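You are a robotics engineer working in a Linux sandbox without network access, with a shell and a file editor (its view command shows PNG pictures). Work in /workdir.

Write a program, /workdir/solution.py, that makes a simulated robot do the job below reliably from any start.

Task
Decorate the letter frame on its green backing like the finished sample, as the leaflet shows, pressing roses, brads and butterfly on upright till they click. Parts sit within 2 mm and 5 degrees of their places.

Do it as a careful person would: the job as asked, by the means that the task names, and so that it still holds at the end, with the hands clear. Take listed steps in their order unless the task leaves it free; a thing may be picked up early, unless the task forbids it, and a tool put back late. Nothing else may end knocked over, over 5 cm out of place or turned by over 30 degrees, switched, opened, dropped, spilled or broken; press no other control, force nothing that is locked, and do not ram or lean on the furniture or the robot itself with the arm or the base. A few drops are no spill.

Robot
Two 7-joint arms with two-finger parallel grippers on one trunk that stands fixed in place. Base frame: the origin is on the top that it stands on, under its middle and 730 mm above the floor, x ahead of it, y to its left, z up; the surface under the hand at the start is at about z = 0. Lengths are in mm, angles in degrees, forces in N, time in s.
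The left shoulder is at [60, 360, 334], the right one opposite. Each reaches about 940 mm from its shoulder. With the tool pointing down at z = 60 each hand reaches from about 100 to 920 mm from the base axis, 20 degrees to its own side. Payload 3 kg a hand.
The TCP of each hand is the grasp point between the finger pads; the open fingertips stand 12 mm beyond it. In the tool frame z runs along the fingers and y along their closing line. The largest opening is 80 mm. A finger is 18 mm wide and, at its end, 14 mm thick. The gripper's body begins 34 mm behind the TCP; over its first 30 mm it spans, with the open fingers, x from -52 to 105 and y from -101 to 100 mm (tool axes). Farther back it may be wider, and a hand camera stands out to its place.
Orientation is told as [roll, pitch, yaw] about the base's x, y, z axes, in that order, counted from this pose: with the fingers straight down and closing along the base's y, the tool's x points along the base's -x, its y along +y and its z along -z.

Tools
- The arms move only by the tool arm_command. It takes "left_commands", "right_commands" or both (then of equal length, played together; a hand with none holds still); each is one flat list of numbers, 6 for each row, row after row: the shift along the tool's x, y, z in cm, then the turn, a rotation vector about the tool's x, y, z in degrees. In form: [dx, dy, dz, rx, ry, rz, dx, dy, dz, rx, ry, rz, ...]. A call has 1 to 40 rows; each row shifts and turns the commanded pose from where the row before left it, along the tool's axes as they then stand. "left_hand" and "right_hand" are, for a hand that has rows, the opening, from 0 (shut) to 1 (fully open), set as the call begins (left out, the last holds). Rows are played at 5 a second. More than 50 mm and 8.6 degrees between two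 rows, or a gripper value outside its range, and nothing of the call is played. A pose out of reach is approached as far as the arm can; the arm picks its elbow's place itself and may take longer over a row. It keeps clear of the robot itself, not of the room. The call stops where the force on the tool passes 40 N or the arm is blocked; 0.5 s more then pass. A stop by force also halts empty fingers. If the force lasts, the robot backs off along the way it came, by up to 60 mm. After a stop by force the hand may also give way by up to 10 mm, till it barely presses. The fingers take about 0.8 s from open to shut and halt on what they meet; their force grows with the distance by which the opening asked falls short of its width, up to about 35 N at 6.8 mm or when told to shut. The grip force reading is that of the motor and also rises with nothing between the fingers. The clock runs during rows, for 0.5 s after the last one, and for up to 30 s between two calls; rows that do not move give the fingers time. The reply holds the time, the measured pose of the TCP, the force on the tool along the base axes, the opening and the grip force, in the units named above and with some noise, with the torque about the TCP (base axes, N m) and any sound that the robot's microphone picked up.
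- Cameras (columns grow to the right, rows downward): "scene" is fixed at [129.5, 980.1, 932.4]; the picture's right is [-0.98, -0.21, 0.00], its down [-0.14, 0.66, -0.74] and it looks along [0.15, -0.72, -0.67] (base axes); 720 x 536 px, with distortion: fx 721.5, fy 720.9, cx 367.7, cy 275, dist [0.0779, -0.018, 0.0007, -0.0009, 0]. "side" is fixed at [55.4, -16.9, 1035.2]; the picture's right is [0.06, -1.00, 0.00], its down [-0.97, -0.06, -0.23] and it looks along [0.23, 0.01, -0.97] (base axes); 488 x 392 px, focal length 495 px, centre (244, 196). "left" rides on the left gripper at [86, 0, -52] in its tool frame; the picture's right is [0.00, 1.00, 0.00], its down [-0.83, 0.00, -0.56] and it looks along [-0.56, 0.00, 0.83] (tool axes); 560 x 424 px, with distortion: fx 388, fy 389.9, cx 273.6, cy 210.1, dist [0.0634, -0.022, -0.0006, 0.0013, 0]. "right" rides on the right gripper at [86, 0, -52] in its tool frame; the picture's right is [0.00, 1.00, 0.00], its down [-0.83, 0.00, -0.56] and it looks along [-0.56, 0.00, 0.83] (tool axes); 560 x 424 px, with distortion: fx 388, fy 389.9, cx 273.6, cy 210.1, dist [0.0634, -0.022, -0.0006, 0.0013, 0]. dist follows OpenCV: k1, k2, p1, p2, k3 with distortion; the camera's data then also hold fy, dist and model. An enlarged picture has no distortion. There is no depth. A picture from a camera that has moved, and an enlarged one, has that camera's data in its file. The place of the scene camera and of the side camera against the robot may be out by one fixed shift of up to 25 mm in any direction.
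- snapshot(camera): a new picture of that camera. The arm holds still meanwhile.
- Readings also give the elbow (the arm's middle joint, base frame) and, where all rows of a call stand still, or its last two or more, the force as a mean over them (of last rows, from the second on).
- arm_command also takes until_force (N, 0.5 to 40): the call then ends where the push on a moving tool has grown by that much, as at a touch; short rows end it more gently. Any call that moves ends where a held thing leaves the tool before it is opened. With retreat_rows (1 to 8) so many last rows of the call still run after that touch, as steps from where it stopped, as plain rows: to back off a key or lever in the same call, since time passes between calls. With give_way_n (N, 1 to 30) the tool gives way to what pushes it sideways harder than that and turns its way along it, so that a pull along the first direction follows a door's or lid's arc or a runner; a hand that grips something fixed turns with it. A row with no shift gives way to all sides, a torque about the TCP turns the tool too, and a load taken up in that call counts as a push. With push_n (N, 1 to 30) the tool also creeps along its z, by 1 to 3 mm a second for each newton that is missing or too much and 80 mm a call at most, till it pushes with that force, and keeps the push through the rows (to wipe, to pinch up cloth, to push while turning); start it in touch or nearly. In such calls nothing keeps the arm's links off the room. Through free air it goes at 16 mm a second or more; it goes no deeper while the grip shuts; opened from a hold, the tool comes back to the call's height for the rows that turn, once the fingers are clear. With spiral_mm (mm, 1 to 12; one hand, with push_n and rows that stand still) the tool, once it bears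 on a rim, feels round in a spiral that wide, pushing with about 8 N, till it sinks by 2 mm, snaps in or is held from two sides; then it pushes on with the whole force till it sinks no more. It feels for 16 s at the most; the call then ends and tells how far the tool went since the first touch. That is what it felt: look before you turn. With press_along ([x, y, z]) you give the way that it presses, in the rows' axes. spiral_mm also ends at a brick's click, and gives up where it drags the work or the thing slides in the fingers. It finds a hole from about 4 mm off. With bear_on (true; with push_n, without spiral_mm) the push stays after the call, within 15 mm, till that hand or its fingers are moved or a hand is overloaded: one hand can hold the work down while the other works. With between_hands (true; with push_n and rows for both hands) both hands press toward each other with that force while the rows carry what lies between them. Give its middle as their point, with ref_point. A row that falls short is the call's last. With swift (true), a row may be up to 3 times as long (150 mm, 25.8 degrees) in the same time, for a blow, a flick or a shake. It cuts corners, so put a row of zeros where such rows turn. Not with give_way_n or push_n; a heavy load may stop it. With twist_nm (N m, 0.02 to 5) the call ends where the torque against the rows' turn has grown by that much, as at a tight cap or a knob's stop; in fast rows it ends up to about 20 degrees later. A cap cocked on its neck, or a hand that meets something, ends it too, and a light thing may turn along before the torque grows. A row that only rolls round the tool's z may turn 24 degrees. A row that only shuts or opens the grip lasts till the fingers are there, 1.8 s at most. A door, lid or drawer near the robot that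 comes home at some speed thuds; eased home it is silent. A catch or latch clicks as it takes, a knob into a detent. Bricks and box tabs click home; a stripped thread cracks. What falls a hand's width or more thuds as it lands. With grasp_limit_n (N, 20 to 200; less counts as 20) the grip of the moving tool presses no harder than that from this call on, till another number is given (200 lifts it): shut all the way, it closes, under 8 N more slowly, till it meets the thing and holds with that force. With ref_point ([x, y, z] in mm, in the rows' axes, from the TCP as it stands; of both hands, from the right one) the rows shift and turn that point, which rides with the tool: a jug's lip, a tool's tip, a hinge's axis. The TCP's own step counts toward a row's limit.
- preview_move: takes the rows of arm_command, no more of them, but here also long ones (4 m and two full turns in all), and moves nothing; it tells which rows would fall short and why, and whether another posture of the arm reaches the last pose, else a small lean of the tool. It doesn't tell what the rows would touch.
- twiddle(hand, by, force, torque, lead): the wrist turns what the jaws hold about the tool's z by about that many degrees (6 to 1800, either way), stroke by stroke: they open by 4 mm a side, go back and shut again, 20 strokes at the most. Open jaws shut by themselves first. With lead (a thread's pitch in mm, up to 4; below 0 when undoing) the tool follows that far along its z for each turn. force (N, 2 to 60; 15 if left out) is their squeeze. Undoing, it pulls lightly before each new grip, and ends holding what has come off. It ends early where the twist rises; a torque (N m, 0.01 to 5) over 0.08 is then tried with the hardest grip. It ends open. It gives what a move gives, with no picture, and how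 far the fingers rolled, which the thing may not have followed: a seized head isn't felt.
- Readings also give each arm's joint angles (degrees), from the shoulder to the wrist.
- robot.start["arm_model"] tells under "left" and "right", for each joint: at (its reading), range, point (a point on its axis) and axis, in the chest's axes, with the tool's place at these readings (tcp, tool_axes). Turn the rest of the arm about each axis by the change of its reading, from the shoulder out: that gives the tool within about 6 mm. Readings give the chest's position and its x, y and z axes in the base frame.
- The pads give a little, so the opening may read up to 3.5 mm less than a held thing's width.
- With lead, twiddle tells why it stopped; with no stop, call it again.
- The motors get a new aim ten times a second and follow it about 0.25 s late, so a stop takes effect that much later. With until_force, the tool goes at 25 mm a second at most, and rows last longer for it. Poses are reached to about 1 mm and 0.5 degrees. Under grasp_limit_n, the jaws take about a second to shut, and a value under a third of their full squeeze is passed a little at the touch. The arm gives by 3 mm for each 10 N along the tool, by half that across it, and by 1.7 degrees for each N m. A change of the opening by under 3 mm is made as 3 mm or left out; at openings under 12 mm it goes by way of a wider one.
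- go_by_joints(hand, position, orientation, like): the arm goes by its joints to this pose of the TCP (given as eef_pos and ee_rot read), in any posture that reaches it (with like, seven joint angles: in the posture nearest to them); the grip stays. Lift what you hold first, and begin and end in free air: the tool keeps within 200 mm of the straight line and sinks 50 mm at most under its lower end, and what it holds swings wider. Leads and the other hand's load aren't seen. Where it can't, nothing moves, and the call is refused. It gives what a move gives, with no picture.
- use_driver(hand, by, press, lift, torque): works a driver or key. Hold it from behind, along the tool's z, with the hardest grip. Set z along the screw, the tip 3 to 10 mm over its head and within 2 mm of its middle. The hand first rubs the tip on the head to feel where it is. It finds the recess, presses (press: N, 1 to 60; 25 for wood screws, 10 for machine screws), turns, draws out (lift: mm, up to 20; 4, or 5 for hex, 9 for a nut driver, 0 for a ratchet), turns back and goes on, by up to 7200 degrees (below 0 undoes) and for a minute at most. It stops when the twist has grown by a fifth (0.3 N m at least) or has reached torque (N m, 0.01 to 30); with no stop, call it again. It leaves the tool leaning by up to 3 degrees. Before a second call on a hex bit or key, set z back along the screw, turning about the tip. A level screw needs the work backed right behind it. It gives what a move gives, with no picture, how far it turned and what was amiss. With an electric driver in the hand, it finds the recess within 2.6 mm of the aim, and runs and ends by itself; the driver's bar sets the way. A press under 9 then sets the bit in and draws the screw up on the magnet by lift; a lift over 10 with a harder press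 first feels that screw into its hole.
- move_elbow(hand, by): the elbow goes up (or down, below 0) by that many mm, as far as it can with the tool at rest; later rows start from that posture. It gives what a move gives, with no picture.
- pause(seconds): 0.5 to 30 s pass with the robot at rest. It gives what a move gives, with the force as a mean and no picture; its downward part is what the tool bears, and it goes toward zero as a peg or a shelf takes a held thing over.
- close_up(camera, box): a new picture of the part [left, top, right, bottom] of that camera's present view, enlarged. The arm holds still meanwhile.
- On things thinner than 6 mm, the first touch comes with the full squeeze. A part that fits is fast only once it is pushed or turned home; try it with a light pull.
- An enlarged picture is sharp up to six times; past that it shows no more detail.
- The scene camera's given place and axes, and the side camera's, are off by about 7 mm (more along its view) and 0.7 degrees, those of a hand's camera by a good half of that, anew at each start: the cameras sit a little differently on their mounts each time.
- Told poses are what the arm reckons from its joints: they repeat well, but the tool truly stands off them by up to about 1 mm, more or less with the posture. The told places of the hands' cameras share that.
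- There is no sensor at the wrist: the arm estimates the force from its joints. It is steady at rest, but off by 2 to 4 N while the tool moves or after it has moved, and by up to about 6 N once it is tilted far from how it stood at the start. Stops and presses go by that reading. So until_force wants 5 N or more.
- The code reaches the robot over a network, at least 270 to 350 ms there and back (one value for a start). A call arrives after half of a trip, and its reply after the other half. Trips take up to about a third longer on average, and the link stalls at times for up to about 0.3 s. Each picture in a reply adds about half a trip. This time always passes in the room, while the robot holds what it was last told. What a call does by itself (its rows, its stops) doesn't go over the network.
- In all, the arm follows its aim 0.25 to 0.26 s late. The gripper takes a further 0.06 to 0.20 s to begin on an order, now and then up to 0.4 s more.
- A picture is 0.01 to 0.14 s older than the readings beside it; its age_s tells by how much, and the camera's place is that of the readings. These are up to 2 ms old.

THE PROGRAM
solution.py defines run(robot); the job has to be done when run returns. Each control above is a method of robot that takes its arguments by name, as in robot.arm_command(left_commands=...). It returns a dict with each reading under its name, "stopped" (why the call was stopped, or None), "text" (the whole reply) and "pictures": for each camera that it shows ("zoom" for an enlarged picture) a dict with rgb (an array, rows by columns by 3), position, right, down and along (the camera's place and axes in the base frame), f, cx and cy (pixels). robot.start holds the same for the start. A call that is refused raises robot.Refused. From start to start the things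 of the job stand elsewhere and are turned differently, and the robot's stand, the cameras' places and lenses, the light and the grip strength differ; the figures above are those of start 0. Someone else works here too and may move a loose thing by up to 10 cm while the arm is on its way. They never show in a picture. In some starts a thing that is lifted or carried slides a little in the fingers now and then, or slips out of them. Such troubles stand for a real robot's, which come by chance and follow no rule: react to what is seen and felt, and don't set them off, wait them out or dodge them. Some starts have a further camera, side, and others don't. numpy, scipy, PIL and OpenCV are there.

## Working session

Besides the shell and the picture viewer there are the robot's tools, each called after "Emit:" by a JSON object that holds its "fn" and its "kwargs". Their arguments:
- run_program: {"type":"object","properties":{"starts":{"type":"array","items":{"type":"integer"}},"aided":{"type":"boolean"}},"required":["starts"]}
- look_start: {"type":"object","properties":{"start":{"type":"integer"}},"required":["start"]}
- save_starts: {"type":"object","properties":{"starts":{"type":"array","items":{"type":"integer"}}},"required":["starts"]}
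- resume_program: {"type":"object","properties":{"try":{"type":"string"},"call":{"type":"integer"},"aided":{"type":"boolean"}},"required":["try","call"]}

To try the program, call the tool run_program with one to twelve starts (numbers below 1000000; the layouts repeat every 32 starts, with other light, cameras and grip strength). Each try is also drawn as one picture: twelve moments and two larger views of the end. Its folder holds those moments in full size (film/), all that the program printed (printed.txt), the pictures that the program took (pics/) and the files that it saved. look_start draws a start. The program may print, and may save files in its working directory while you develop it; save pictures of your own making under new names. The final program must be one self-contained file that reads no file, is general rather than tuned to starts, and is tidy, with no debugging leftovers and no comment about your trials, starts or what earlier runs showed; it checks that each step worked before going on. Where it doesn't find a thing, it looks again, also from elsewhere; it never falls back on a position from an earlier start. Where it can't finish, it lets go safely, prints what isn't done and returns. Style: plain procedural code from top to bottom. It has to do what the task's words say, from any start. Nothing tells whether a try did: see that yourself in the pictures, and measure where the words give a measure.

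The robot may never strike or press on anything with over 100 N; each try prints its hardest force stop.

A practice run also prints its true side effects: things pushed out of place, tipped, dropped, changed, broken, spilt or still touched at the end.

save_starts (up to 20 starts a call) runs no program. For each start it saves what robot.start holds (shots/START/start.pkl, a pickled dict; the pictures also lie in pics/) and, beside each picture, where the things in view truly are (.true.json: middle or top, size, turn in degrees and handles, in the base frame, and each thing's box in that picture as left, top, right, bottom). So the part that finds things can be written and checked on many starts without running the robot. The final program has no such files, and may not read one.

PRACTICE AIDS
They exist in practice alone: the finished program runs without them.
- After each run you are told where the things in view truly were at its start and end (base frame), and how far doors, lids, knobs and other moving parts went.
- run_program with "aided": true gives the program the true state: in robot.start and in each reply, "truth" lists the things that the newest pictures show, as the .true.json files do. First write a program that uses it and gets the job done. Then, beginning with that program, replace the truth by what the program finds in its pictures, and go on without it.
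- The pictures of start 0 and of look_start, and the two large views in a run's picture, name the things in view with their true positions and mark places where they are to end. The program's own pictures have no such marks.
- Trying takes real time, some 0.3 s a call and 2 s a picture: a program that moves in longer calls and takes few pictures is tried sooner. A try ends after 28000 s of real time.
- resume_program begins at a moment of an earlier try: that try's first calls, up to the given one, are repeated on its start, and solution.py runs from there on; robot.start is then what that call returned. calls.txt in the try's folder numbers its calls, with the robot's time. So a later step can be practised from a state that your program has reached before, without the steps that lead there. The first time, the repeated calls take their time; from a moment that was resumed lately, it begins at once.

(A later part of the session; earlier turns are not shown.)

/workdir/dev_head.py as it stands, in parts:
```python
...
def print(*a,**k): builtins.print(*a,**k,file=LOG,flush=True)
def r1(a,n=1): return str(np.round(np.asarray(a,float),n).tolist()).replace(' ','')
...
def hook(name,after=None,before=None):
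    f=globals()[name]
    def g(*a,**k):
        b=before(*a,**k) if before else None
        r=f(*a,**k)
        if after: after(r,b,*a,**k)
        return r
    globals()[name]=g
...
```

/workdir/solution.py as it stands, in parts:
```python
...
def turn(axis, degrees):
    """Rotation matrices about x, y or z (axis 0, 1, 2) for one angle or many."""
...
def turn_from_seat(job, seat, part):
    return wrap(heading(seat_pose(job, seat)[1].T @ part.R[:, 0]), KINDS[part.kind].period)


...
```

```bash
cd /workdir && cat src/00_head.py src/60_planning.py
```

```text
"""Decorates the letter frame: finds the parts with the hand cameras and sets them on their pegs in the leaflet's order."""
import re
from itertools import product
from types import SimpleNamespace

import cv2
import numpy as np
from numpy.linalg import norm
from scipy.interpolate import CubicSpline
from scipy.optimize import least_squares
from scipy.spatial.transform import Rotation


# ---------------------------------------------------------------- choosing a grip

HOVER, STATION, NUDGE = 45.0, 130.0, 42.0
LEANS = (0, 25, 45, 49, 52, 54, -11, -22)
HOPELESS = 160.0


def way_out(R):
    """The direction in which open fingers leave a part: upward, within the plane of their pads."""
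    return R @ unit((UP @ R - [0, 0, 1]) * [1, 0, 1])


def station(p, R):
    """The tool's place from which the camera looks down on a grip."""
    return p + STATION * way_out(R) - 15 * R[:, 0]


def hand_boxes(width, opening):
    """Boxes, in the tool's axes and to one side, that cover a finger between shut and open, and the gripper's body."""
    near, far = width / 2, opening / 2
    return np.array([[(-9, near, -10), (9, far + 14, 12)], [(-10, near + 8, -22), (10, far + 22, -6)],
                     [(-10, near + 13, -40), (10, far + 29, -16)], [(-24, 0, -110), (24, 101, -34)],
                     [(-52, 0, -75), (-24, 17, -44.5)], [(66, 0, -75), (106, 21, -33)]])


def ground_gap(job, p, R, width, opening):
    """How far the hand's lowest corner stays over whatever surface lies under it, at a grip and just before it."""
    boxes = hand_boxes(width, opening)
    corners = np.array([(x, side * y, high[2]) for low, high in boxes for x in np.linspace(low[0], high[0], 4)
                        for y in np.linspace(low[1], high[1], 5) for side in (1, -1)]) @ R.T + p
    corners = corners[:, None] + np.r_[np.outer((0, 3, 6), way_out(R)), np.outer((-4, -8), R[:, 2])]
    return (corners[..., 2] - level_at(job, corners, 2.0)).min()


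def obstacles(job, but):
    """Points on all parts but one, and on the frame's pegs."""
    parts = [part for part in job.loose + seated_parts(job)[1:] if part is not but]
    points = [np.r_[SHAPES[part.kind].cloud[::2], SHAPES[part.kind].top[::2, :3]] @ part.R.T + part.p for part in parts]
    frame = job.seats[0].part
    return np.concatenate(points + [np.array(FRAME_PEGS) @ frame.R.T + frame.p if frame else np.zeros((0, 3))])


def part_gap(points, p, R, width, opening):
    """How near the hand comes to these points, at a grip and on its way there."""
    points = points[(points[:, 2] > p[2] - 20) & (norm(points[:, :2] - p[:2], axis=1) < 130)]
    q = (points - p - np.array([0, 12, 24])[:, None, None] * way_out(R)) @ R
    q[..., 1] = abs(q[..., 1])
    return min(box_distance(q, low, high).min(initial=20.0) for low, high in hand_boxes(width, opening))


def crowding(gap):
    return 10 * max(1 - gap / 5, 0) ** 2 + 25 * (gap < 0.7)


def levelled(R):
    return twist(unit(np.cross(R[:, 2], UP)) * tilt_of(R)) @ R


def lift_for(job, p, R, width):
    """How far a grip has to be raised for the hand to stay off the ground."""
    return max(0.8 - ground_gap(job, p, R, width, width + 9), 0)


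def raised(job, places, R, width, spare, cost, square=False):
    """A grip at the one of these places that has to be raised least; beyond so many spare mm it soon loses its hold."""
    lifts = [lift_for(job, p, R, width) for p in places]
    lift, index = min(lifts), np.argmin(lifts)
    cost += (index > 0) + lift / 2 + 20 * max(lift - spare, 0)
    return SimpleNamespace(p=places[index] + lift * UP, R=R, width=width, square=square, cost=cost)


def lowest_edge(R, lean):
    """From the tool's place to the middle of the fingertips' lowest edge."""
    return R @ (-9 * np.clip(lean / 35, -1, 1), 0, FINGERTIP)


def grips_on_tipped(job, part):
    """Grips round the waist of a round part that lies tipped over, best of all across its axis."""
    spec = KINDS[part.kind]
    for angle, lean in product(range(0, 360, 15), LEANS):
        R, crosswise = tool_axes(heading(part.R[:, 2]) + angle, lean), angle % 180 == 0
        across = np.array([-0.5, 0.5]) * spec.grips[0][3] if crosswise else spec.shape.cloud @ part.R.T @ R[:, 1]
        middle = part.p + spec.waist * part.R[:, 2]
        middle += R[:, 1] * ((across.min() + across.max()) / 2 - (middle - part.p) @ R[:, 1])
        yield raised(job, [middle - R @ (-3, 0, 8)], R, np.ptp(across), 3.0, 2.0 * (not crosswise))


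def usual_grips(job, part):
    """The grips that suit a kind of part, with the tool square to it or leaning, and tilted with it or level."""
    spec, flat = KINDS[part.kind], tilt_of(part.R) <= 13
    if spec.waist and not flat:
        yield from grips_on_tipped(job, part)
        if tilt_of(part.R) > 30:
            return
    for (u, v, angle, width), flip, lean in product(spec.grips, (-90, 90), LEANS):
        for axes in [part.R] if flat else [part.R, levelled(part.R)]:
            R, square = axes @ tool_axes(angle + flip, lean), lean == 0 and flat
            level = spec.tips[1] if square else spec.tips[0]
            low_side = width / 2 * abs(R[:, 1] @ part.R[:, 2])
            p = part.p + part.R @ (u, v, level) - lowest_edge(R, lean) - low_side * UP
            places = [p + shift * R[:, 0] for shift in ((0, 4, -4) if square and spec.waist else (0,))]
            yield raised(job, places, R, width, spec.tips[2] - level, 3.0 * (axes is not part.R), square)


def pinch(points, places, R):
    """How the pads meet a part's points when they shut at each of these places.

    Gives the middle and the width along the closing line, how far inside the pads' rims they bear, and how far askew.
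    """
    q = np.float32(points @ R) - np.float32(places @ R)[:, None]
    inside, rows = np.minimum(9 - abs(q[..., 0]), 11 - abs(q[..., 2] - 1)), np.arange(len(q))
    ends, bites, spots = [], [], []
    for side in (-1, 1):
        outward = np.where(inside > -1, side * q[..., 1], -99)
        ends.append(outward.max(1))
        bearing = inside - 10 * np.maximum(ends[-1][:, None] - outward - 0.6, 0)
        bites.append(bearing.max(1))
        spots.append(q[rows, bearing.argmax(1), ::2])
    width = ends[0] + ends[1]
    return (ends[1] - ends[0]) / 2, width, np.minimum(*bites), norm(spots[0] - spots[1], axis=1) / np.maximum(width, 1)


def grips_by_form(job, part):
    """Grips worked out from a flat part's outline, for when it lies so that the usual ones are hard to get."""
    shape = SHAPES[part.kind]
    points = shape.walls @ part.R.T + part.p
    floor = np.r_[middle_of(part)[:2], points[:, 2].min() + 0.8]
    rolls, heights = ((0, -4, 4, -8, 8), (0, 4)) if tilt_of(part.R) > 3 else ((0,), (0,))
    for yaw, lean, roll, height in product(range(0, 360, 10), LEANS, rolls, heights):
        R = turn(2, yaw) @ turn(0, roll) @ tool_axes(0, lean)
        places = floor + height * UP + np.outer(np.arange(-shape.radius, shape.radius, 2), turn(2, yaw)[:, 0]) - lowest_edge(R, lean)
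        middles, widths, bites, skews = pinch(points, places, R)
        for index in np.flatnonzero((bites > 2) & (skews < 0.3) & (widths > 8) & (widths < 68))[::1 if lean > 40 else 3]:
            p = places[index] + middles[index] * R[:, 1]
            p += UP * lift_for(job, p, R, widths[index])
            (middle,), (width,), (bite,), (skew,) = pinch(points, p[None], R)
            if bite > 1.2 and skew < 0.3 and abs(width - widths[index]) < 1.5:
                off_middle = norm(((middle_of(part) - p - lowest_edge(R, lean)) @ R)[::2]) * (0.6 if KINDS[part.kind].soft else 0.15)
                cost = 4 + 6 * max(4 - bite, 0) ** 1.5 + 20 * skew + off_middle + 10 * (part_gap(points, p, R, width + 4, width + 9) < 1)
                yield SimpleNamespace(p=p + middle * R[:, 1], R=R, width=float(width), square=False, cost=cost)


def held_as(part, p, R):
    """A part's pose in the axes of a tool at this pose."""
    return (part.p - p) @ R, R.T @ part.R


def tool_for(hold, p, R):
    """The tool's pose that brings a part, held like this, to a pose."""
    return p - R @ hold[1].T @ hold[0], R @ hold[1].T


def seat_pose(job, seat):
    base = job.backing if seat.base == "backing" else job.seats[0].part
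    return base.p + base.R @ seat.place, base.R


def righting(axis):
    """The lean that stands a held part up best, given its axis in the tool's axes, and the tilt that remains."""
    lean = np.clip(wrap(np.degrees(np.arctan2(axis[0], -axis[2])) - 15) + 15, -22, 52)
    return lean, np.degrees(np.arccos(np.clip(tool_axes(0, lean)[2] @ axis, -1, 1)))


def resting_tilt(kind, tilt):
    """The tilt at which a part comes to rest when it is let go at this one."""
    topples = tilt > (27 if "rose" in kind else 40)
    return min([rest for rest in KINDS[kind].tipped if topples and rest > 35], key=lambda rest: abs(rest - tilt - 15), default=0)


def reach_cost(job, hand, p, R, width, near=REST):
    """How hard it is for an arm to work at a pose and at its station; and the posture for the station."""
    J, cost = best_posture(job, hand, p, R, near, -40, 0.3, width + 9)
    if cost > 100:
        return np.inf, None
    J, above = best_posture(job, hand, station(p, R), R, J, 0, 6, width + 9)
    return cost + above / 2, J


def cost_of(plan):
    return plan.cost


def alike(plan, hand, grip, degrees):
    return plan.hand == hand and np.trace(grip.R @ plan.R.T) > 1 + 2 * np.cos(np.radians(degrees))


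def cheapest_plan(job, part, seat, grips, liked=None, liking=0.0):
    """The best hand and grip to take a part straight to its seat, or else to a free spot where it will lie better.

    Plans like a given one get a bonus, so that the choice does not waver with each new picture.
    """
    spec, points, goal = KINDS[part.kind], obstacles(job, part), seat_pose(job, seat)
    plans = []
    for grip, hand in product([grip for grip in grips if grip.cost < 60], job.calibrated):
        hold = held_as(part, grip.p, grip.R)
        failures = sum(alike(failed, hand, grip, 12) and norm(failed.p - grip.p) < 12 for failed in job.failures)
        bonus = liking * alike(liked, hand, grip, 25) + 3 * alike(liked, hand, grip, 8) if liked else 0
        cost = grip.cost + (hand != job.hand) + 10 * failures - bonus
        tilt_left = righting(hold[1][:, 2])[1]
        in_vain = resting_tilt(part.kind, tilt_left) > max(tilt_of(part.R) - 20, 0)
        detour = 18 + 6 * seat.detours + tilt_left / 3 + (25 + liking) * in_vain
        plans.append(SimpleNamespace(**{**vars(grip), "cost": cost + detour}, hand=hand, turns=None))
        for spin in range(0, 360, max(spec.period, 30)) if grip.square else ():
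            p, R = tool_for(hold, goal[0], goal[1] @ turn(2, spin))
            plans.append(SimpleNamespace(**{**vars(grip), "cost": cost}, hand=hand, turns=turn(2, spin), goal=(p, R)))
    best = SimpleNamespace(cost=HOPELESS, turns=None)
    for plan in sorted(plans, key=cost_of):
        if plan.cost < best.cost:
            plan.cost += crowding(part_gap(points, plan.p, plan.R, plan.width, plan.width + 9))
        if plan.turns is not None and plan.cost < best.cost:
            plan.cost += crowding(part_gap(points, *plan.goal, plan.width, plan.width + 5))
        if plan.turns is not None and plan.cost < best.cost:
            plan.cost += reach_cost(job, plan.hand, *plan.goal, plan.width)[0]
        if plan.cost < best.cost:
            cost, plan.posture = reach_cost(job, plan.hand, plan.p, plan.R, plan.width)
            plan.cost += cost
            best = min(best, plan, key=cost_of)
    return best


def best_plan(job, part, seat, liked=None, liking=0.0):
    """The best plan with a usual grip or, if that is a poor one, with a grip by the part's form."""
    plans = [cheapest_plan(job, part, seat, usual_grips(job, part), liked, liking)]
    if not KINDS[part.kind].waist and part.kind != "frame" and plans[0].cost > 22 - liking:
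        plans.append(cheapest_plan(job, part, seat, grips_by_form(job, part), liked, liking))
    best = min(plans, key=cost_of)
    if best.cost >= HOPELESS:
        lose(job, part, part.p)
        raise Setback(f"there is no way to grip the {part.kind}")
    return best


def path_gap(points, shift, others):
    """How near a part's points come to those of the others, seen from above, while it is shifted."""
    return min(norm(others[:, None, :2] - (points[::3] + share * shift)[:, :2], axis=2).min(initial=9.0) for share in (0.3, 0.65, 1))


def shift_cost(job, part, shift, others):
    """How little a shift helps a part away from the arms' feet, off the mat's edge and past the other parts."""
    cloud = SHAPES[part.kind].cloud
    points = cloud @ part.R.T + part.p
    levels = level_at(job, points + shift)
    caught = (levels > np.maximum(level_at(job, points), points[:, 2] - 2)).any()
    return (0.7 * max(60 - foot_distance(middle_of(part) + shift), 0) + 45 * caught + 1.5 * np.ptp(levels[cloud[:, 2] < 1])
            + crowding(path_gap(points, shift, others)))


def nudges(job, part):
    """The ways to push a part along with a finger's side: with the inside of an open one, or with the outside of a shut one."""
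    shape, others = SHAPES[part.kind], obstacles(job, part)
    points, middle = shape.walls @ part.R.T + part.p, middle_of(part)
    for yaw, side in product(heading(job.backing.R[:, 1]) + np.arange(-90, 91, 15), (1, -1)):
        outward, along = turn(2, yaw)[:, 0], side * turn(2, yaw)[:, 1]
        if foot_distance(middle + NUDGE * along) < foot_distance(middle) + 8:
            continue
        base_cost = shift_cost(job, part, NUDGE * along, others)
        for lean, aside, (opening, face) in product((35, 39, 42, 45, 49, 54), (-4, 0, 2, 4, 8), ((80, -40), (0, 14))):
            R = tool_axes(yaw, lean)
            p = np.r_[middle[:2], points[:, 2].min() + 1.5] + aside * outward - lowest_edge(R, lean)
            (centre,), (width,), _, _ = pinch(points, p[None], R)
            way = p + centre * R[:, 1] + np.outer(np.linspace(-3, NUDGE, 3) - width / 2 - face, along)
            lift = max(lift_for(job, place, R, opening) for place in way)
            way[:, 2] += lift
            missed = np.clip(1 - pinch(points, way[0] + np.outer((1, 2.5, 4, 5.5), UP), R)[1] / shape.radius, 0, 1).mean()
            gaps = [part_gap(points, way[0], R, opening, opening)] + [part_gap(others, place, R, opening, opening) for place in way]
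            cost = base_cost + (9 * aside / shape.radius) ** 2 + lift + 70 * missed + sum(map(crowding, gaps))
            yield SimpleNamespace(p=way[0], end=way[-1], R=R, opening=opening, cost=cost)


def cheapest_nudge(job, part):
    """The nudge that helps most and is easy for an arm, with the hand and the posture for it."""
    best = SimpleNamespace(cost=HOPELESS)
    for nudge, hand in product(sorted(nudges(job, part), key=cost_of), job.calibrated):
        if nudge.cost < best.cost:
            cost, posture = reach_cost(job, hand, nudge.p, nudge.R, nudge.opening - 9)
            cost += nudge.cost + (hand != job.hand)
            if cost < best.cost:
                cost += reach_cost(job, hand, nudge.end, nudge.R, nudge.opening - 9, posture)[0]
                best = min(best, SimpleNamespace(**{**vars(nudge), "cost": cost}, hand=hand, posture=posture), key=cost_of)
    return best


def best_nudge(job, part):
    best = cheapest_nudge(job, part)
    if best.cost >= HOPELESS:
        raise Setback(f"there is no way to push the {part.kind} clear")
    return best


def hemmed_in(job, part, seat, limit):
    """Whether a part by an arm's foot is better nudged first: grips on it keep failing, or cost over a limit and well over a nudge."""
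    if part.kind == "frame" or seat.nudges == 4 or foot_distance(middle_of(part)) > 46:
        return False
    kinds = [usual_grips] if KINDS[part.kind].waist else [usual_grips, grips_by_form]
    cost = min(cheapest_plan(job, part, seat, grips(job, part)).cost for grips in kinds)
    if sum(norm(failed.p - part.p) < 50 for failed in job.failures) > seat.nudges + 1:
        cost = HOPELESS
    return cost > limit and cost > cheapest_nudge(job, part).cost + 18


def way_onto_mat(job, hand, part):
    """The tool's place, not far off, at which the held part is over a clear stretch of the mat, away from the arms' feet."""
    (p, R), others, ways = pose(job, hand), obstacles(job, part), []
    points = SHAPES[part.kind].cloud @ part.R.T + part.p
    for length, angle in product((40, 55, 70, 90), range(-105, 106, 15)):
        shift = length * turn(2, angle)[:, 0] + (6.3 - points[:, 2].min()) * UP
        lift = lift_for(job, p + shift, R, part.width)
        uneven = (level_at(job, points + shift, 8) != 6) | (level_at(job, points + shift, -8) != 6)
        gaps = [path_gap(points, shift, others) - 4] + [part_gap(others, p + share * shift, R, part.width, part.width + 9) for share in (0.5, 1)]
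        cost = 60 * uneven.mean() + 0.3 * max(85 - foot_distance(middle_of(part) + shift), 0) + length / 15 + 2 * lift + sum(map(crowding, gaps))
        ways.append(SimpleNamespace(p=p + shift + lift * UP, cost=cost))
    for way in ways:
        on_the_way = postures_along(job, hand, [(p + share * (way.p - p) + 3.5 * UP, R, 0) for share in np.linspace(0, 1, 7)])
        free = clearance(job, hand, on_the_way, -40, opening=part.width)
        way.cost += 12 * max(min(free[1], 6) - free[1:].min(), 0) + strain(hand, on_the_way[-1:])[0]
    return min(ways, key=cost_of).p


def free_spots(job, part):
    """A few spots, well apart, where a part would lie on the mat with room round it."""
    shape = SHAPES[part.kind]
    spots = np.array([(u, v, -8) for u in range(-330, 331, 15) for v in range(-150, 121, 15)]) @ job.backing.R.T + job.backing.p
    rim = spots[:, None] + np.c_[circle(min(shape.radius, 110) + 22, count=16), np.zeros(16)]
    uneven = (level_at(job, rim) != 6).mean(1) + (level_at(job, spots) != 6)
    room = np.min([norm(spots - other.p, axis=1) - SHAPES[other.kind].radius for other in job.loose if other is not part]
                  + [np.full(len(spots), 200.0)], 0) - shape.radius
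    leeway = np.minimum(foot_distance(spots) - 50, room_distance(job, spots) + 40)
    costs = 60 * uneven + np.maximum(50 - room, 0) / 2 + np.maximum(130 - leeway, 0) / 12 + norm(spots - middle_of(part), axis=1) / 200
    for _ in range(6):
        index = costs.argmin()
        yield spots[index], costs[index]
        costs = costs + 100 * (norm(spots - spots[index], axis=1) < 50)


def prospect(job, part, spot, R):
    """The cost of taking a part on to its seat once it has been let go over a spot, turned like this."""
    seat = next(seat for seat in job.seats if seat.kind == part.kind and not seat.part)
    R = twist(unit(np.cross(UP, R[:, 2])) * (resting_tilt(part.kind, tilt_of(R)) - tilt_of(R))) @ R
    part.p, part.R = resting(SHAPES[part.kind], R, spot), R
    return cheapest_plan(job, part, seat, usual_grips(job, part)).cost


def way_to_lay_down(job, hand, part):
    """The tool's pose and the posture for laying the held part down, as upright as may be, and handy for the next grip."""
    shape, lean, width = SHAPES[part.kind], righting(part.hold[1][:, 2])[0], part.width
    points, ways = obstacles(job, part), []
    for (spot, cost), yaw in product(list(free_spots(job, part)), range(0, 360, 30)):
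        R = tool_axes(yaw, lean)
        p = resting(shape, R @ part.hold[1], spot) - R @ part.hold[0]
        p = p + UP * (lift_for(job, p, R, width) + 0.3)
        reach, posture = reach_cost(job, hand, p, R, width, joints_now(job, hand))
        cost += reach + crowding(part_gap(points, p, R, width, width + 9))
        ways.append(SimpleNamespace(p=p, R=R, posture=posture, spot=spot, cost=cost))
    best = SimpleNamespace(cost=np.inf)
    for way in sorted(ways, key=cost_of)[:20]:
        if way.cost + 4 < best.cost:
            way.cost += prospect(job, part, way.spot, way.R @ part.hold[1])
            best = min(best, way, key=cost_of)
    if best.cost == np.inf:
        raise Setback("there is no free spot within reach")
    return best.p, best.R, best.posture
```

```bash
cd /workdir && cat src/70_handling.py src/80_seating.py src/44_kinds.py
```

```text
# ---------------------------------------------------------------- picking up and laying down

# How firmly a held part is taken to keep its pose, in the tool's axes. One picture cannot tell x from z; parts slide along z.
FIRM_HOLD = [6, 1, 1, 1.5, 1.5, 1.5]
SOFT_HOLD = [6, 1, 1, 1.5, 1.5, 10]
LOOSE_HOLD = [0.7, 0.7, 0.7, 0.05, 0.05, 0.01]


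def look_at(job, hand, part):
    """An enlarged picture of a part, in which the others count as hidden unless they lie lower on the work."""
    others = [other for other in job.loose if other is not part] + [
        other for other in seated_parts(job)[1:] if other is not part and other.p[2] > part.p[2] - 4]
    return without(photograph(job, hand, middle_of(part), 2.4 * SHAPES[part.kind].radius + 30), others, 1.0)


def recognise(job, part, view):
    """Finds a part anew near its known place, in a picture from above."""
    point = grounded(job, middle_of(part))
    seen = spot_frame(view) if part.kind == "frame" else identify(view, [part.kind], point, 8)
    unmoved = guess_near(view, part.kind, part.p, part.R)
    if unmoved.share > 0.5 and unmoved.merit > (seen.merit if seen else 13):
        seen = unmoved
    if part.kind != "frame" and (not seen or seen.share < 0.6 or seen.off > 0.18):
        seen = max([guess for guess in (seen, identify(view, SMALL_KINDS, point, 8)) if guess], key=merit_of, default=None)
    if not seen or seen.kind != part.kind:
        lose(job, part, part.p)
        if seen:
            note_part(job, seen)
        raise Setback(f"the {part.kind} is not where it was seen")
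    part.p, part.R = seen.p, seen.R


def settle(job, views, part):
    """Takes a part to lie flat where it nearly does so, unless it may be bridging the mat's edge."""
    shape = SHAPES[part.kind]
    points = shape.cloud @ part.R.T + part.p
    levels = np.r_[level_at(job, points, 2), level_at(job, points, -2)]
    even = np.ptp(levels) == 0
    if levels.max() < 10 and tilt_of(part.R) < (13 if KINDS[part.kind].waist else 6 * even):
        R = levelled(part.R)
        level = levels[np.argmin(abs(levels - (middle_of(part) - R @ shape.middle)[2]))]
        p = resting(shape, R, np.r_[middle_of(part)[:2], level])
        part.p, part.R, _ = refine(views, shape, p, R, [0, 0, 5 if even or abs(level - part.p[2]) < 2 else 0.1, 50, 50, 0], FINE_STEPS)


def rise(job, hand):
    """Takes a hand that is low down back up to where it can swing freely."""
    p, R = pose(job, hand)
    legs = []
    if p[2] < 62:
        p = p + 25 * (UP if job.held else way_out(R))
        legs.append((p, R, 60))
    if p[2] < 125:
        p = p + way_out(R) * (145 - p[2]) / way_out(R)[2] - 15 * R[:, 0]
        for way in (legs + [(p, R, 150)], legs):
            if way and arm_stays_clear(job, hand, way):
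                slide(job, hand, way, 1)
                break
        if pose(job, hand)[0][2] < 90:
            reach_by_joints(job, hand, p, R, joints_now(job, hand))


def leads_on(job, earlier, plan):
    """Whether the hand can go straight on to a plan's grip from where it stands for an earlier one."""
    legs = [(plan.p + height * way_out(plan.R), plan.R, 25) for height in (HOVER, 0)]
    leads = alike(earlier, plan.hand, plan, 25) and arm_stays_clear(job, plan.hand, legs)
    if not leads and alike(earlier, plan.hand, plan, 25):
        job.failures.append(plan)
    return leads


def approach(job, part, seat):
    """Brings a hand over a part, measures how it lies, and gives the plan for gripping it."""
    plan = best_plan(job, part, seat)
    for liking in (5, 15, 30, 50):
        hand, job.trying = plan.hand, plan
        go_to(job, hand, station(plan.p, plan.R), plan.R, plan.posture)
        if KINDS[part.kind].soft:
            play(job, hand, [STILL] * 5, 80)
        views = [look_at(job, hand, part)]
        recognise(job, part, views[0])
        plan = best_plan(job, part, seat, plan, liking)
        if leads_on(job, job.trying, plan):
            move(job, hand, plan.p + HOVER * way_out(plan.R), plan.R, opening=round(plan.width + 9))
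            views.append(look_at(job, hand, part))
            part.share = measure(views, part)
            if min(appraise(view, part.kind, part.p, part.R).share for view in views) < 0.3:
                lose(job, part, part.p)
                raise Setback(f"the {part.kind} does not show as it should")
            settle(job, views, part)
            plan, job.trying = best_plan(job, part, seat, plan, liking + 6), plan
            if leads_on(job, job.trying, plan):
                return plan
            rise(job, hand)
    raise Setback(f"there is no settled way to grip the {part.kind}")


def nudge_clear(job, part):
    """Pushes a part away from an arm's foot with the side of a finger, and looks where it has got to."""
    rise(job, job.hand)
    nudge = best_nudge(job, part)
    go_to(job, nudge.hand, station(nudge.p, nudge.R), nudge.R, nudge.posture)
    recognise(job, part, look_at(job, nudge.hand, part))
    nudge = best_nudge(job, part)
    hand, p, R = nudge.hand, nudge.p, nudge.R
    go_to(job, hand, station(p, R), R, nudge.posture)
    move(job, hand, p + HOVER * way_out(R), R, opening=nudge.opening)
    descend(job, hand, [(p + 6 * way_out(R), R, 25), (p, R, 15)], 1.5)
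    reached = pose(job, hand)[0]
    if norm(reached - p) < 4:
        slide(job, hand, [(nudge.end + max(reached[2] - p[2], 0) * UP, R, 15)], until_force=15)
        part.p = part.p + (pose(job, hand)[0] - reached) * [0.9, 0.9, 0]
        slide(job, hand, [(pose(job, hand)[0] - 3 * unit(nudge.end - p), R, 15)])
    draw_back(job, hand)
    play(job, hand, [STILL] * 4, 80)
    rise(job, hand)
    recognise(job, part, look_at(job, hand, part))


def follow_hand(job):
    """Keeps the pose of the held part up to date."""
    p, R = pose(job, job.hand)
    job.held.p, job.held.R = p + R @ job.held.hold[0], R @ job.held.hold[1]


def load_balls(part):
    """Balls, in the tool's axes, that cover a held part."""
    shape = SHAPES[part.kind]
    cells = np.unique(np.rint(np.r_[shape.cloud, shape.top[:, :3]][:, :2] / 24), axis=0) * 24
    centres = np.c_[cells, np.full(len(cells), shape.middle[2])] @ part.hold[1].T + part.hold[0]
    return np.c_[np.full(len(cells), 7), centres, np.full(len(cells), 16)]


def firm_hold(part):
    return SOFT_HOLD if KINDS[part.kind].soft else FIRM_HOLD


def shape_in_hand(job):
    """The held part's form; a soft one is squashed along the closing line."""
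    part, shape = job.held, SHAPES[job.held.kind]
    if not KINDS[part.kind].soft:
        return shape
    line = part.hold[1][1]
    squash = np.eye(3) - np.clip(1 - opening_now(job, job.hand) / part.width, 0, 0.3) * np.outer(line, line)
    return SimpleNamespace(**{**vars(shape), "cloud": shape.cloud @ squash, "top": np.c_[shape.top[:, :3] @ squash, shape.top[:, 3:]]})


def sense_hold(job, firmness, share_before=0.0):
    """Looks at the part in the fingers and learns how it sits there; gives how far it has shifted and tipped.

    If it has moved or shows worse than before, it is looked for as having slid or swung between the pads.
    """
    part, shape = job.held, shape_in_hand(job)
    follow_hand(job)
    view = photograph(job, job.hand, middle_of(part), 2.2 * shape.radius + 20)
    tcp, axes = view.tool

    def fit(firmness, drop=0, pitch=0):
        swung = twist(pitch * axes[:, 1])
        p, R, share = refine([view], shape, tcp + swung @ (part.p - tcp) - drop * UP, swung @ part.R, firmness, axes=axes)
        return SimpleNamespace(p=p, R=R, share=share, shift=norm(p + R @ shape.middle - middle_of(part)))

    best = fit(firmness)
    if best.share < max(share_before - 0.12, 0.4) or share_before and best.shift > 1:
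        slid = [best] + [fit(firmness, drop) for drop in (-3, 3, 6)]
        swung = [fit(LOOSE_HOLD, drop, pitch) for drop in (-3, 0, 3, 6) for pitch in (0, -14, 14)]
        best = (slid + swung)[np.argmax([fit.share + 0.06 for fit in slid] + [fit.share for fit in swung])]
    if KINDS[part.kind].soft and best.share < 0.45 and appraise(view, part.kind, part.p, part.R).off > 0.35:
        give_up_load(job)
    tipped = tilt_of(part.R.T @ best.R)
    if best.share > 0.3:
        part.p, part.R = best.p, best.R
    part.hold, part.share = held_as(part, tcp, axes), best.share
    return best.shift, tipped


def shut_gently(job, hand, width):
    """Shuts the fingers to a width, and a millimetre further each time till they feel a soft part; tells whether they do.

    The jaws make no step under 3 mm, so they open a little between two tries.
    """
    for opening in round(width) - np.arange(4):
        play(job, hand, [STILL] * 7, opening, grasp_limit_n=25)
        for _ in range(3):
            play(job, hand, [STILL])
            if job.now[hand + "_finger_force"] > 0.35:
                return True
        play(job, hand, [STILL] * 4, opening + 5)
    return False


def grasp(job, part, plan):
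    """Grips a part as planned, and learns how it sits in the fingers."""
    hand, spec, job.trying = plan.hand, KINDS[part.kind], plan
    legs = [(plan.p + HOVER * way_out(plan.R), plan.R, 25), (plan.p + 6 * way_out(plan.R), plan.R, 25), (plan.p, plan.R, 15)]
    touched = descend(job, hand, legs, 1.5, opening=round(plan.width + 9))
    if norm(pose(job, hand)[0] - plan.p) > 3:
        raise Setback(f"the fingers did not get down to the {part.kind}")
    if touched:
        slide(job, hand, [(pose(job, hand)[0] + 0.8 * UP, plan.R, 25)])
    if spec.soft:
        holds, part.width = shut_gently(job, hand, plan.width - spec.squeeze), plan.width
    else:
        squeeze = spec.squeeze if plan.square or spec.waist else 7.5
        play(job, hand, [STILL] * 7, plan.width - squeeze, grasp_limit_n=spec.force)
        part.width, may_roll = opening_now(job, hand) + 1.3, spec.waist and not plan.square
        holds = part.width > 7.5 and job.now[hand + "_finger_force"] > 1 and (may_roll or abs(part.width - plan.width) < 4.5)
    if not holds:
        raise Setback(f"the fingers did not close on the {part.kind} as they should")
    part.grip = opening_now(job, hand)
    p, R = pose(job, hand)
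    part.p = part.p + R[:, 1] * ((p - plan.p) @ R[:, 1])
    job.held, part.hold = part, held_as(part, p, R)
    sense_hold(job, firm_hold(part) if plan.square else LOOSE_HOLD)
    job.load[hand] = load_balls(part)


def lift_off(job):
    """Lifts the gripped part. A soft one is held too lightly to feel, so a look has to tell whether it came along."""
    rise(job, job.hand)
    if KINDS[job.held.kind].soft:
        sense_hold(job, SOFT_HOLD, job.held.share)
    job.trying = None


def release(job):
    """Opens the fingers a little and draws them away from the part."""
    hand, part = job.hand, job.held
    follow_hand(job)
    job.held, job.load[hand] = None, NO_LOAD
    play(job, hand, [STILL] * 3, max(part.width + 5, opening_now(job, hand) + 5))
    draw_back(job, hand)


def draw_back(job, hand):
    """Draws the fingers straight out from a part, up to about the height of hovering."""
    p, R = pose(job, hand)
    slide(job, hand, [(p + 24 * way_out(R), R, 40), (p + (HOVER + 5) * way_out(R), R, 130)], 1)
    job.aim[hand] = pose(job, hand)


def hard_to_hold(part):
    """Whether a flat, rigid part lies off the mat by an arm's foot, where the fingertips only just catch it."""
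    spec = KINDS[part.kind]
    return not spec.waist and not spec.soft and part.p[2] < 5 and foot_distance(middle_of(part)) < 70


def ease_onto_mat(job):
    """Carries the held part onto the mat so low that it would come to no harm if it slipped."""
    hand, (p, R) = job.hand, pose(job, job.hand)
    goal = way_onto_mat(job, hand, job.held)
    level = max(p[2], goal[2]) + 3.5
    slide(job, hand, [(np.r_[p[:2], level], R, 25), (np.r_[goal[:2], level], R, 60)])
    descend(job, hand, [(goal, R, 12)], 2.5)
    job.trying = None
    release(job)
    rise(job, hand)


def lay_down(job):
    """Lays the held part on a free spot of the mat, as upright as the grip allows."""
    hand, part = job.hand, job.held
    play(job, hand, [STILL])
    sense_hold(job, LOOSE_HOLD, part.share)
    p, R, posture = way_to_lay_down(job, hand, part)
    go_to(job, hand, station(p, R), R, posture)
    move(job, hand, p + HOVER * UP, R)
    descend(job, hand, [(p + 10 * UP, R, 25), (p, R, 12)], 2.5)
    release(job)
    rise(job, hand)
# ---------------------------------------------------------------- setting parts on their pegs

FEELING = np.r_[[(0, 0)], circle(1.4, count=6)[[0, 3, 1, 4, 2, 5]], circle(2.6, count=6) @ turn(2, 30)[:2, :2]]


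def look_past_load(job):
    follow_hand(job)
    return without(photograph(job, job.hand), [job.held], 3.0)


def turn_from_seat(job, seat, part):
    return wrap(heading(seat_pose(job, seat)[1].T @ part.R[:, 0]), KINDS[part.kind].period)


def misplacement(job, seat, part):
    """How far a part is from its seat: sideways, in height at its worst point, and in turn."""
    p, cloud = seat_pose(job, seat)[0], SHAPES[part.kind].cloud
    heights = (cloud @ part.R.T + part.p - p)[:, 2] - cloud[:, 2]
    return norm((middle_of(part) - p)[:2]), abs(heights).max(), abs(turn_from_seat(job, seat, part))


def in_place(job, seat, part, turn_allowed=3.8):
    aside, height, turned = misplacement(job, seat, part)
    return aside < 3 and height < 3.5 and turned < turn_allowed


def lower_onto_pegs(job, seat, p, R):
    """Lowers the held part onto its pegs; while it stands on top of them, lifts it and tries a little to the side."""
    hand, play_room = job.hand, 3.2 if KINDS[seat.kind].press else 2.6
    depth = -0.3 if seat.kind == "letter" else 0.8
    for offset in FEELING:
        goal = p + np.r_[offset, 0]
        legs = [(goal + (seat.rise + 3.5) * UP, R, 25), (goal - depth * UP, R, 10)]
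        if offset.any():
            slide(job, hand, [(job.aim[hand][0] + 3 * UP, R, 15), legs.pop(0)])
        if not descend(job, hand, legs, play_room + depth) or pose(job, hand)[0][2] - p[2] < play_room:
            return
    raise Setback(f"the {seat.kind} does not find its pegs")


def thread_onto_peg(job, seat, p, R):
    """Lowers a soft part onto its peg. It is held too lightly to feel a miss, so a look part way down has to tell."""
    hand, part, share = job.hand, job.held, job.held.share
    descend(job, hand, [(p + (seat.rise + 3.5) * UP, R, 25), (p + (seat.rise - 3.3) * UP, R, 8)], 1.5, rest=1)
    shift, tipped = sense_hold(job, SOFT_HOLD, share)
    if pose(job, hand)[0][2] - p[2] > seat.rise - 1.3 or shift > 1.9 or tipped > 9 or part.share < max(share - 0.25, 0.3):
        raise Setback(f"the {seat.kind} has missed its peg")
    descend(job, hand, [(p - 0.8 * UP, R, 10)], 4)


def press_home(job, hand, deepest, hardest):
    """Presses straight down, a little harder each time, till there is a click or the tool sinks too deep; then eases off.

    The arm bends aside under load, so its aim follows the sideways force that builds up.
    """
    (start, R), first = job.aim[hand], job.now[hand + "_wrist_force"]
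    while not job.clicked and pose(job, hand)[0][2] > deepest:
        p, force = job.aim[hand][0], job.now[hand + "_wrist_force"]
        step = np.r_[0.12 * np.subtract(force, first)[:2], -np.clip(0.3 * (hardest - force[2]), 1, 3)]
        if force[2] > hardest - 1 or norm(force) > 36 or norm(p + step - pose(job, hand)[0]) > 19 or slide(job, hand, [(p + step, R, 8)], 2):
            break
    slide(job, hand, [(np.r_[start[:2], max(pose(job, hand)[0][2] - 1.3, job.aim[hand][0][2])], R, 20)], 1)


def inspect(job, seat, part):
    """Measures a part that was just let go, from close by and from above, first of all as sitting on its seat."""
    views = [look_at(job, job.hand, part)]
    rise(job, job.hand)
    views.append(look_at(job, job.hand, part))
    p, R, _ = refine(views, SHAPES[part.kind], seat_pose(job, seat)[0], levelled(part.R), [0.3, 0.3, 0.5, 0.3, 0.3, 0.02], FINE_STEPS)
    seated = np.mean([appraise(view, part.kind, p, R).share for view in views])
    part.share = measure(views, part)
    if seated > part.share - 0.05:
        part.p, part.R, part.share = p, R, seated


def mount(job, seat, turns):
    """Carries the held part to its seat, sets it on its pegs and looks how it sits."""
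    hand, part = job.hand, job.held

    def goal():
        p, R = seat_pose(job, seat)
        return tool_for(part.hold, p, R @ turns)

    p, R = goal()
    posture = reach_cost(job, hand, p, R, part.width, joints_now(job, hand))[1]
    if posture is None:
        raise Setback(f"the seat of the {part.kind} is out of reach with this grip")
    go_to(job, hand, station(p, R), R, posture)
    views = [look_past_load(job)]
    locate_work(job, views, 3)
    p, R = goal()
    move(job, hand, p + HOVER * UP, R)
    views.append(look_past_load(job))
    if not locate_work(job, views, 1.5) and part.kind != "frame":
        job.work_in_doubt = True
        raise Setback("the frame does not show where it should be")
    share = part.share
    if sense_hold(job, firm_hold(part), share)[1] > 7 or part.share < max(share - 0.25, 0.3):
        raise Setback(f"the {part.kind} has slid in the fingers")
    p, R = goal()
    (thread_onto_peg if KINDS[part.kind].soft else lower_onto_pegs)(job, seat, p, R)
    if KINDS[part.kind].press == "held":
        press_home(job, hand, min(p[2] - 0.6, pose(job, hand)[0][2] - 1.5), 30)
    release(job)
    inspect(job, seat, part)


def turn_on_peg(job, seat):
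    """Turns the held part, which sits on its peg, the right way round, and looks how it then sits."""
    part, (p, R) = job.held, pose(job, job.hand)
    spin = turn(2, -turn_from_seat(job, seat, part))
    slide(job, job.hand, [(part.p + spin @ (p - part.p), spin @ R, 10)], 2)
    release(job)
    inspect(job, seat, part)


def press_from_above(job, seat, part):
    """Presses a part that sits on its peg with the shut fingertips, and looks how it then sits."""
    hand, R = job.hand, tool_axes(heading(-pose(job, job.hand)[1][:, 0]))
    p = np.r_[middle_of(part)[:2], seat_pose(job, seat)[0][2] + SHAPES[part.kind].cloud[:, 2].max() + FINGERTIP]
    move(job, hand, p + 25 * UP, R, opening=0)
    descend(job, hand, [(p + 6 * UP, R, 25), (p - 3 * UP, R, 8)], 7)
    press_home(job, hand, p[2] - 9, 36)
    draw_back(job, hand)
    play(job, hand, [STILL] * 3, 50)
    inspect(job, seat, part)
SHAPES = make_shapes()


def kind_of(name, tint, tips, grips, waist=None, tipped=(), period=360, press=None, force=25, squeeze=80):
    """What there is to know about a kind of part.

    tint: its colour; tips: the lowest level for the fingertips, the one that its seat needs, and the highest;
    grips: the middle, direction and width of each grip that suits its seat;
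    waist: where a round part is held when it lies tipped over; tipped: the tilts at which it then rests;
    press: how it is pressed on, if it is to click; force and squeeze: how hard and how far the fingers may shut on it.
    """
    return SimpleNamespace(shape=SHAPES[name], tint=np.array(tint), tips=tips, grips=grips, waist=waist, tipped=tipped, period=period,
                           press=press, force=force, squeeze=squeeze, soft=squeeze < 6)


def brad_kind(name, tint, width, waist, tipped, period=360, press="from above"):
    """A brad's rim has sixteen facets; it keeps its turn only when gripped across two of them."""
    grips = [(0, 0, angle, width) for angle in np.arange(11.25, 180, 22.5)]
    return kind_of(name, tint, (2.5, 4, 5.8), grips, waist, tipped, period, press, 40)


def rose_kind(name, tint, width, waist, tilt, press="held", squeeze=7.5):
    """A rose has twelve facets, and is gripped across two of them for the same reason."""
    grips = [(0, 0, angle, width) for angle in range(15, 180, 30)]
    return kind_of(name, tint, (5, 6, 9), grips, waist, (tilt, 180), 360, press, 25, squeeze)


KINDS = {
    "frame": kind_of("frame", (-0.05, 0.03), (1.6, 1.6, 3), [(-60, 4, 0, 44), (60, 4, 0, 44), (0, 81, 90, 42), (0, -77, 90, 50)]),
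    "curled swirl": kind_of("curled swirl", (0.40, -0.28), (3, 3, 6), [(1.9, -16.2, 44, 12.3), (0, 12, 0, 28.5)]),
    "long swirl": kind_of("long swirl", (0.42, -0.30), (3, 3, 6), [(8.4, 0.1, 174, 12.6), (6.6, -8.1, 164, 13)]),
    "letter": kind_of("letter", (0.44, -0.42), (6, 9.5, 10.3), [(0, 4, 0, 45.6)]),
    "butterfly": kind_of("butterfly", (0.53, -0.56), (4.5, 7, 7.8), [(0, -1.1, 90, 26.5)], press="from above"),
    "collar": kind_of("collar", (-0.13, -0.43), (2, 2, 3),
                      [(*turn(2, a)[:2, 0] * 2.5, a + 1.4, 48.9) for a in range(0, 360, 72)], tipped=(28, 50), period=72, squeeze=0.9),
    "pearl": brad_kind("pearl", (0.10, -0.10), 14, 7, (98, 125, 150, 175), 1, "held"),
    "brass brad": brad_kind("brass brad", (0.39, -0.64), 17.6, 5, (33, 90, 180)),
    "steel brad": brad_kind("steel brad", (0.12, -0.08), 17.6, 5, (33, 90, 180)),
    "teal rose": rose_kind("teal rose", (-0.32, -0.21), 23.6, 12, 62),
    "pink rose": rose_kind("pink rose", (0.52, 0.02), 32, 13, 45),
    "cream rose": rose_kind("cream rose", (0.11, -0.32), 35.8, 14, 38, "from above", 2.8)}

# The leaflet's order: each part, what it sits on, its place there, and how far its pegs stand up.
DESIGN = [
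    ("frame", "backing", (0, 0, 0), 8),
    ("curled swirl", "frame", (-65, 70, 8), 5), ("long swirl", "frame", (65, -60, 8), 5), ("letter", "backing", (0, 0, 0), 5),
    ("butterfly", "frame", (0, 81, 8), 5), ("collar", "frame", (60, 40, 8), 13), ("collar", "frame", (-60, -26, 8), 13),
    ("pearl", "frame", (70, 78, 8), 5), ("pearl", "frame", (47, 89, 8), 5),
    ("brass brad", "frame", (-20, -75, 8), 5), ("steel brad", "frame", (4, -75, 8), 5), ("steel brad", "frame", (28, -75, 8), 5),
    ("teal rose", "frame", (-62, 21, 8), 5), ("teal rose", "frame", (63, -5, 8), 5), ("teal rose", "frame", (-55, -78, 8), 5),
    ("pink rose", "frame", (60, 40, 16), 5), ("cream rose", "frame", (-60, -26, 16), 5)]
FRAME_PEGS = [(-74, 78, 13), (-59, 50, 13), (72.5, -45, 13), (63, -84, 13)] + [
    (u, v, z + rise) for kind, base, (u, v, z), rise in DESIGN if base == "frame" and "swirl" not in kind]
ORANGE_TINT = np.array([0.40, -0.635])
```

```bash
cd /workdir && (OMP_NUM_THREADS=1 timeout 560 python3 mock.py 5 1 0 > /tmp/m1.txt 2>&1 & OMP_NUM_THREADS=1 timeout 560 python3 mock.py 26 2 0 > /tmp/m2.txt 2>&1 ; wait); tail -n 8 /tmp/m1.txt /tmp/m2.txt | cut -c1-250
```

```text
==> /tmp/m1.txt <==

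==> /tmp/m2.txt <==
```

```bash
cd /workdir && cat > dev_force.py <<'EOF'
_seat_pose=seat_pose; DEV.skew=None
def seat_pose(job,seat):
    p,R=_seat_pose(job,seat)
    return (p,R@turn(2,DEV.sign*7.5)) if seat is DEV.skew else (p,R)
_fill=fill; DEV.forced=False
def fill(job,seat):
    k=int(abs(job.robot.start['left_eef_pos'][0]*10)); DEV.sign=1-2*(k//2%2)
    if not DEV.forced and seat is job.seats[5+k%2]: DEV.skew=seat; DEV.forced=True; print('FORCED',seat.place,DEV.sign)
    _fill(job,seat); DEV.skew=None
_mis=misplacement
def b_check(job,seat,t):
    def m(job,seat,part):
        r=_mis(job,seat,part); print('CHECK',seat.kind,r1(seat.place,0),r1(r),f'turn {turn_from_seat(job,seat,part):.1f} s{part.share:.2f}'); globals()['misplacement']=_mis; return r
    globals()['misplacement']=m
hook('check_seat',None,b_check)
DEV.longest=2300
EOF
python3 build.py dev_head.py dev_force.py && python3 -c "
import ast;ast.parse(open('solution.py').read())" && python3 -m pyflakes solution.py 2>/dev/null | head; grep -n "def stand_to_see" -A22 src/55_search.py; grep -n "def lose" -A16 src/55_search.py; grep -n "def loose_part" -A30 src/55_search.py
```

```text
190:def loose_part(job, kind):
191-    """The loose part of a kind to take next.
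192-
193-    While too few are known it looks where one was just lost, then at the parts that may have been mistaken, and then all over.
194-    """
195-    def look(point, stances):
196-        look_over(job, job.calibrated, point, stances, job.random.integers(0, 360, 8), kind)
197-
198-    if job.lost_at is not None:
199-        for stances in (OVERVIEW, NEARER):
200-            if shortage(job, kind) > 0:
201-                look(job.lost_at, stances)
202-    doubtful = sorted((part for part in job.loose if shortage(job, part.kind) < 0), key=merit_of)
203-    for part in doubtful[:6]:
204-        if shortage(job, kind) > 0:
205-            lose(job, part, part.p)
206-            look(job.lost_at, NEARER)
207-    places = [np.array([x, job.backing.p[1] + y, 0]) for x in (170, 420) for y in (-450, -220, 0, 220, 450)]
208-    for place in sorted(places, key=lambda place: place[0] if job.lost_at is None else norm(place - job.lost_at)):
209-        if shortage(job, kind) > 0:
210-            job.lost_at = place
211-            look(place, NEARER)
212-    job.lost_at = None
213-    return max(loose_of(job, kind), key=lambda part: (on_work(job, part.p), part.merit), default=None)
214-
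215-
216-def carry_work(job, base, p, R):
217-    """Gives the backing or the frame a new pose, and takes the rest of the work along."""
218-    origin, turned = base.p, turn(2, heading(R[:, 0]) - heading(base.R[:, 0]))
219-    for part in [job.backing] + seated_parts(job):
220-        part.p, part.R = p + turned @ (part.p - origin), turned @ part.R
```

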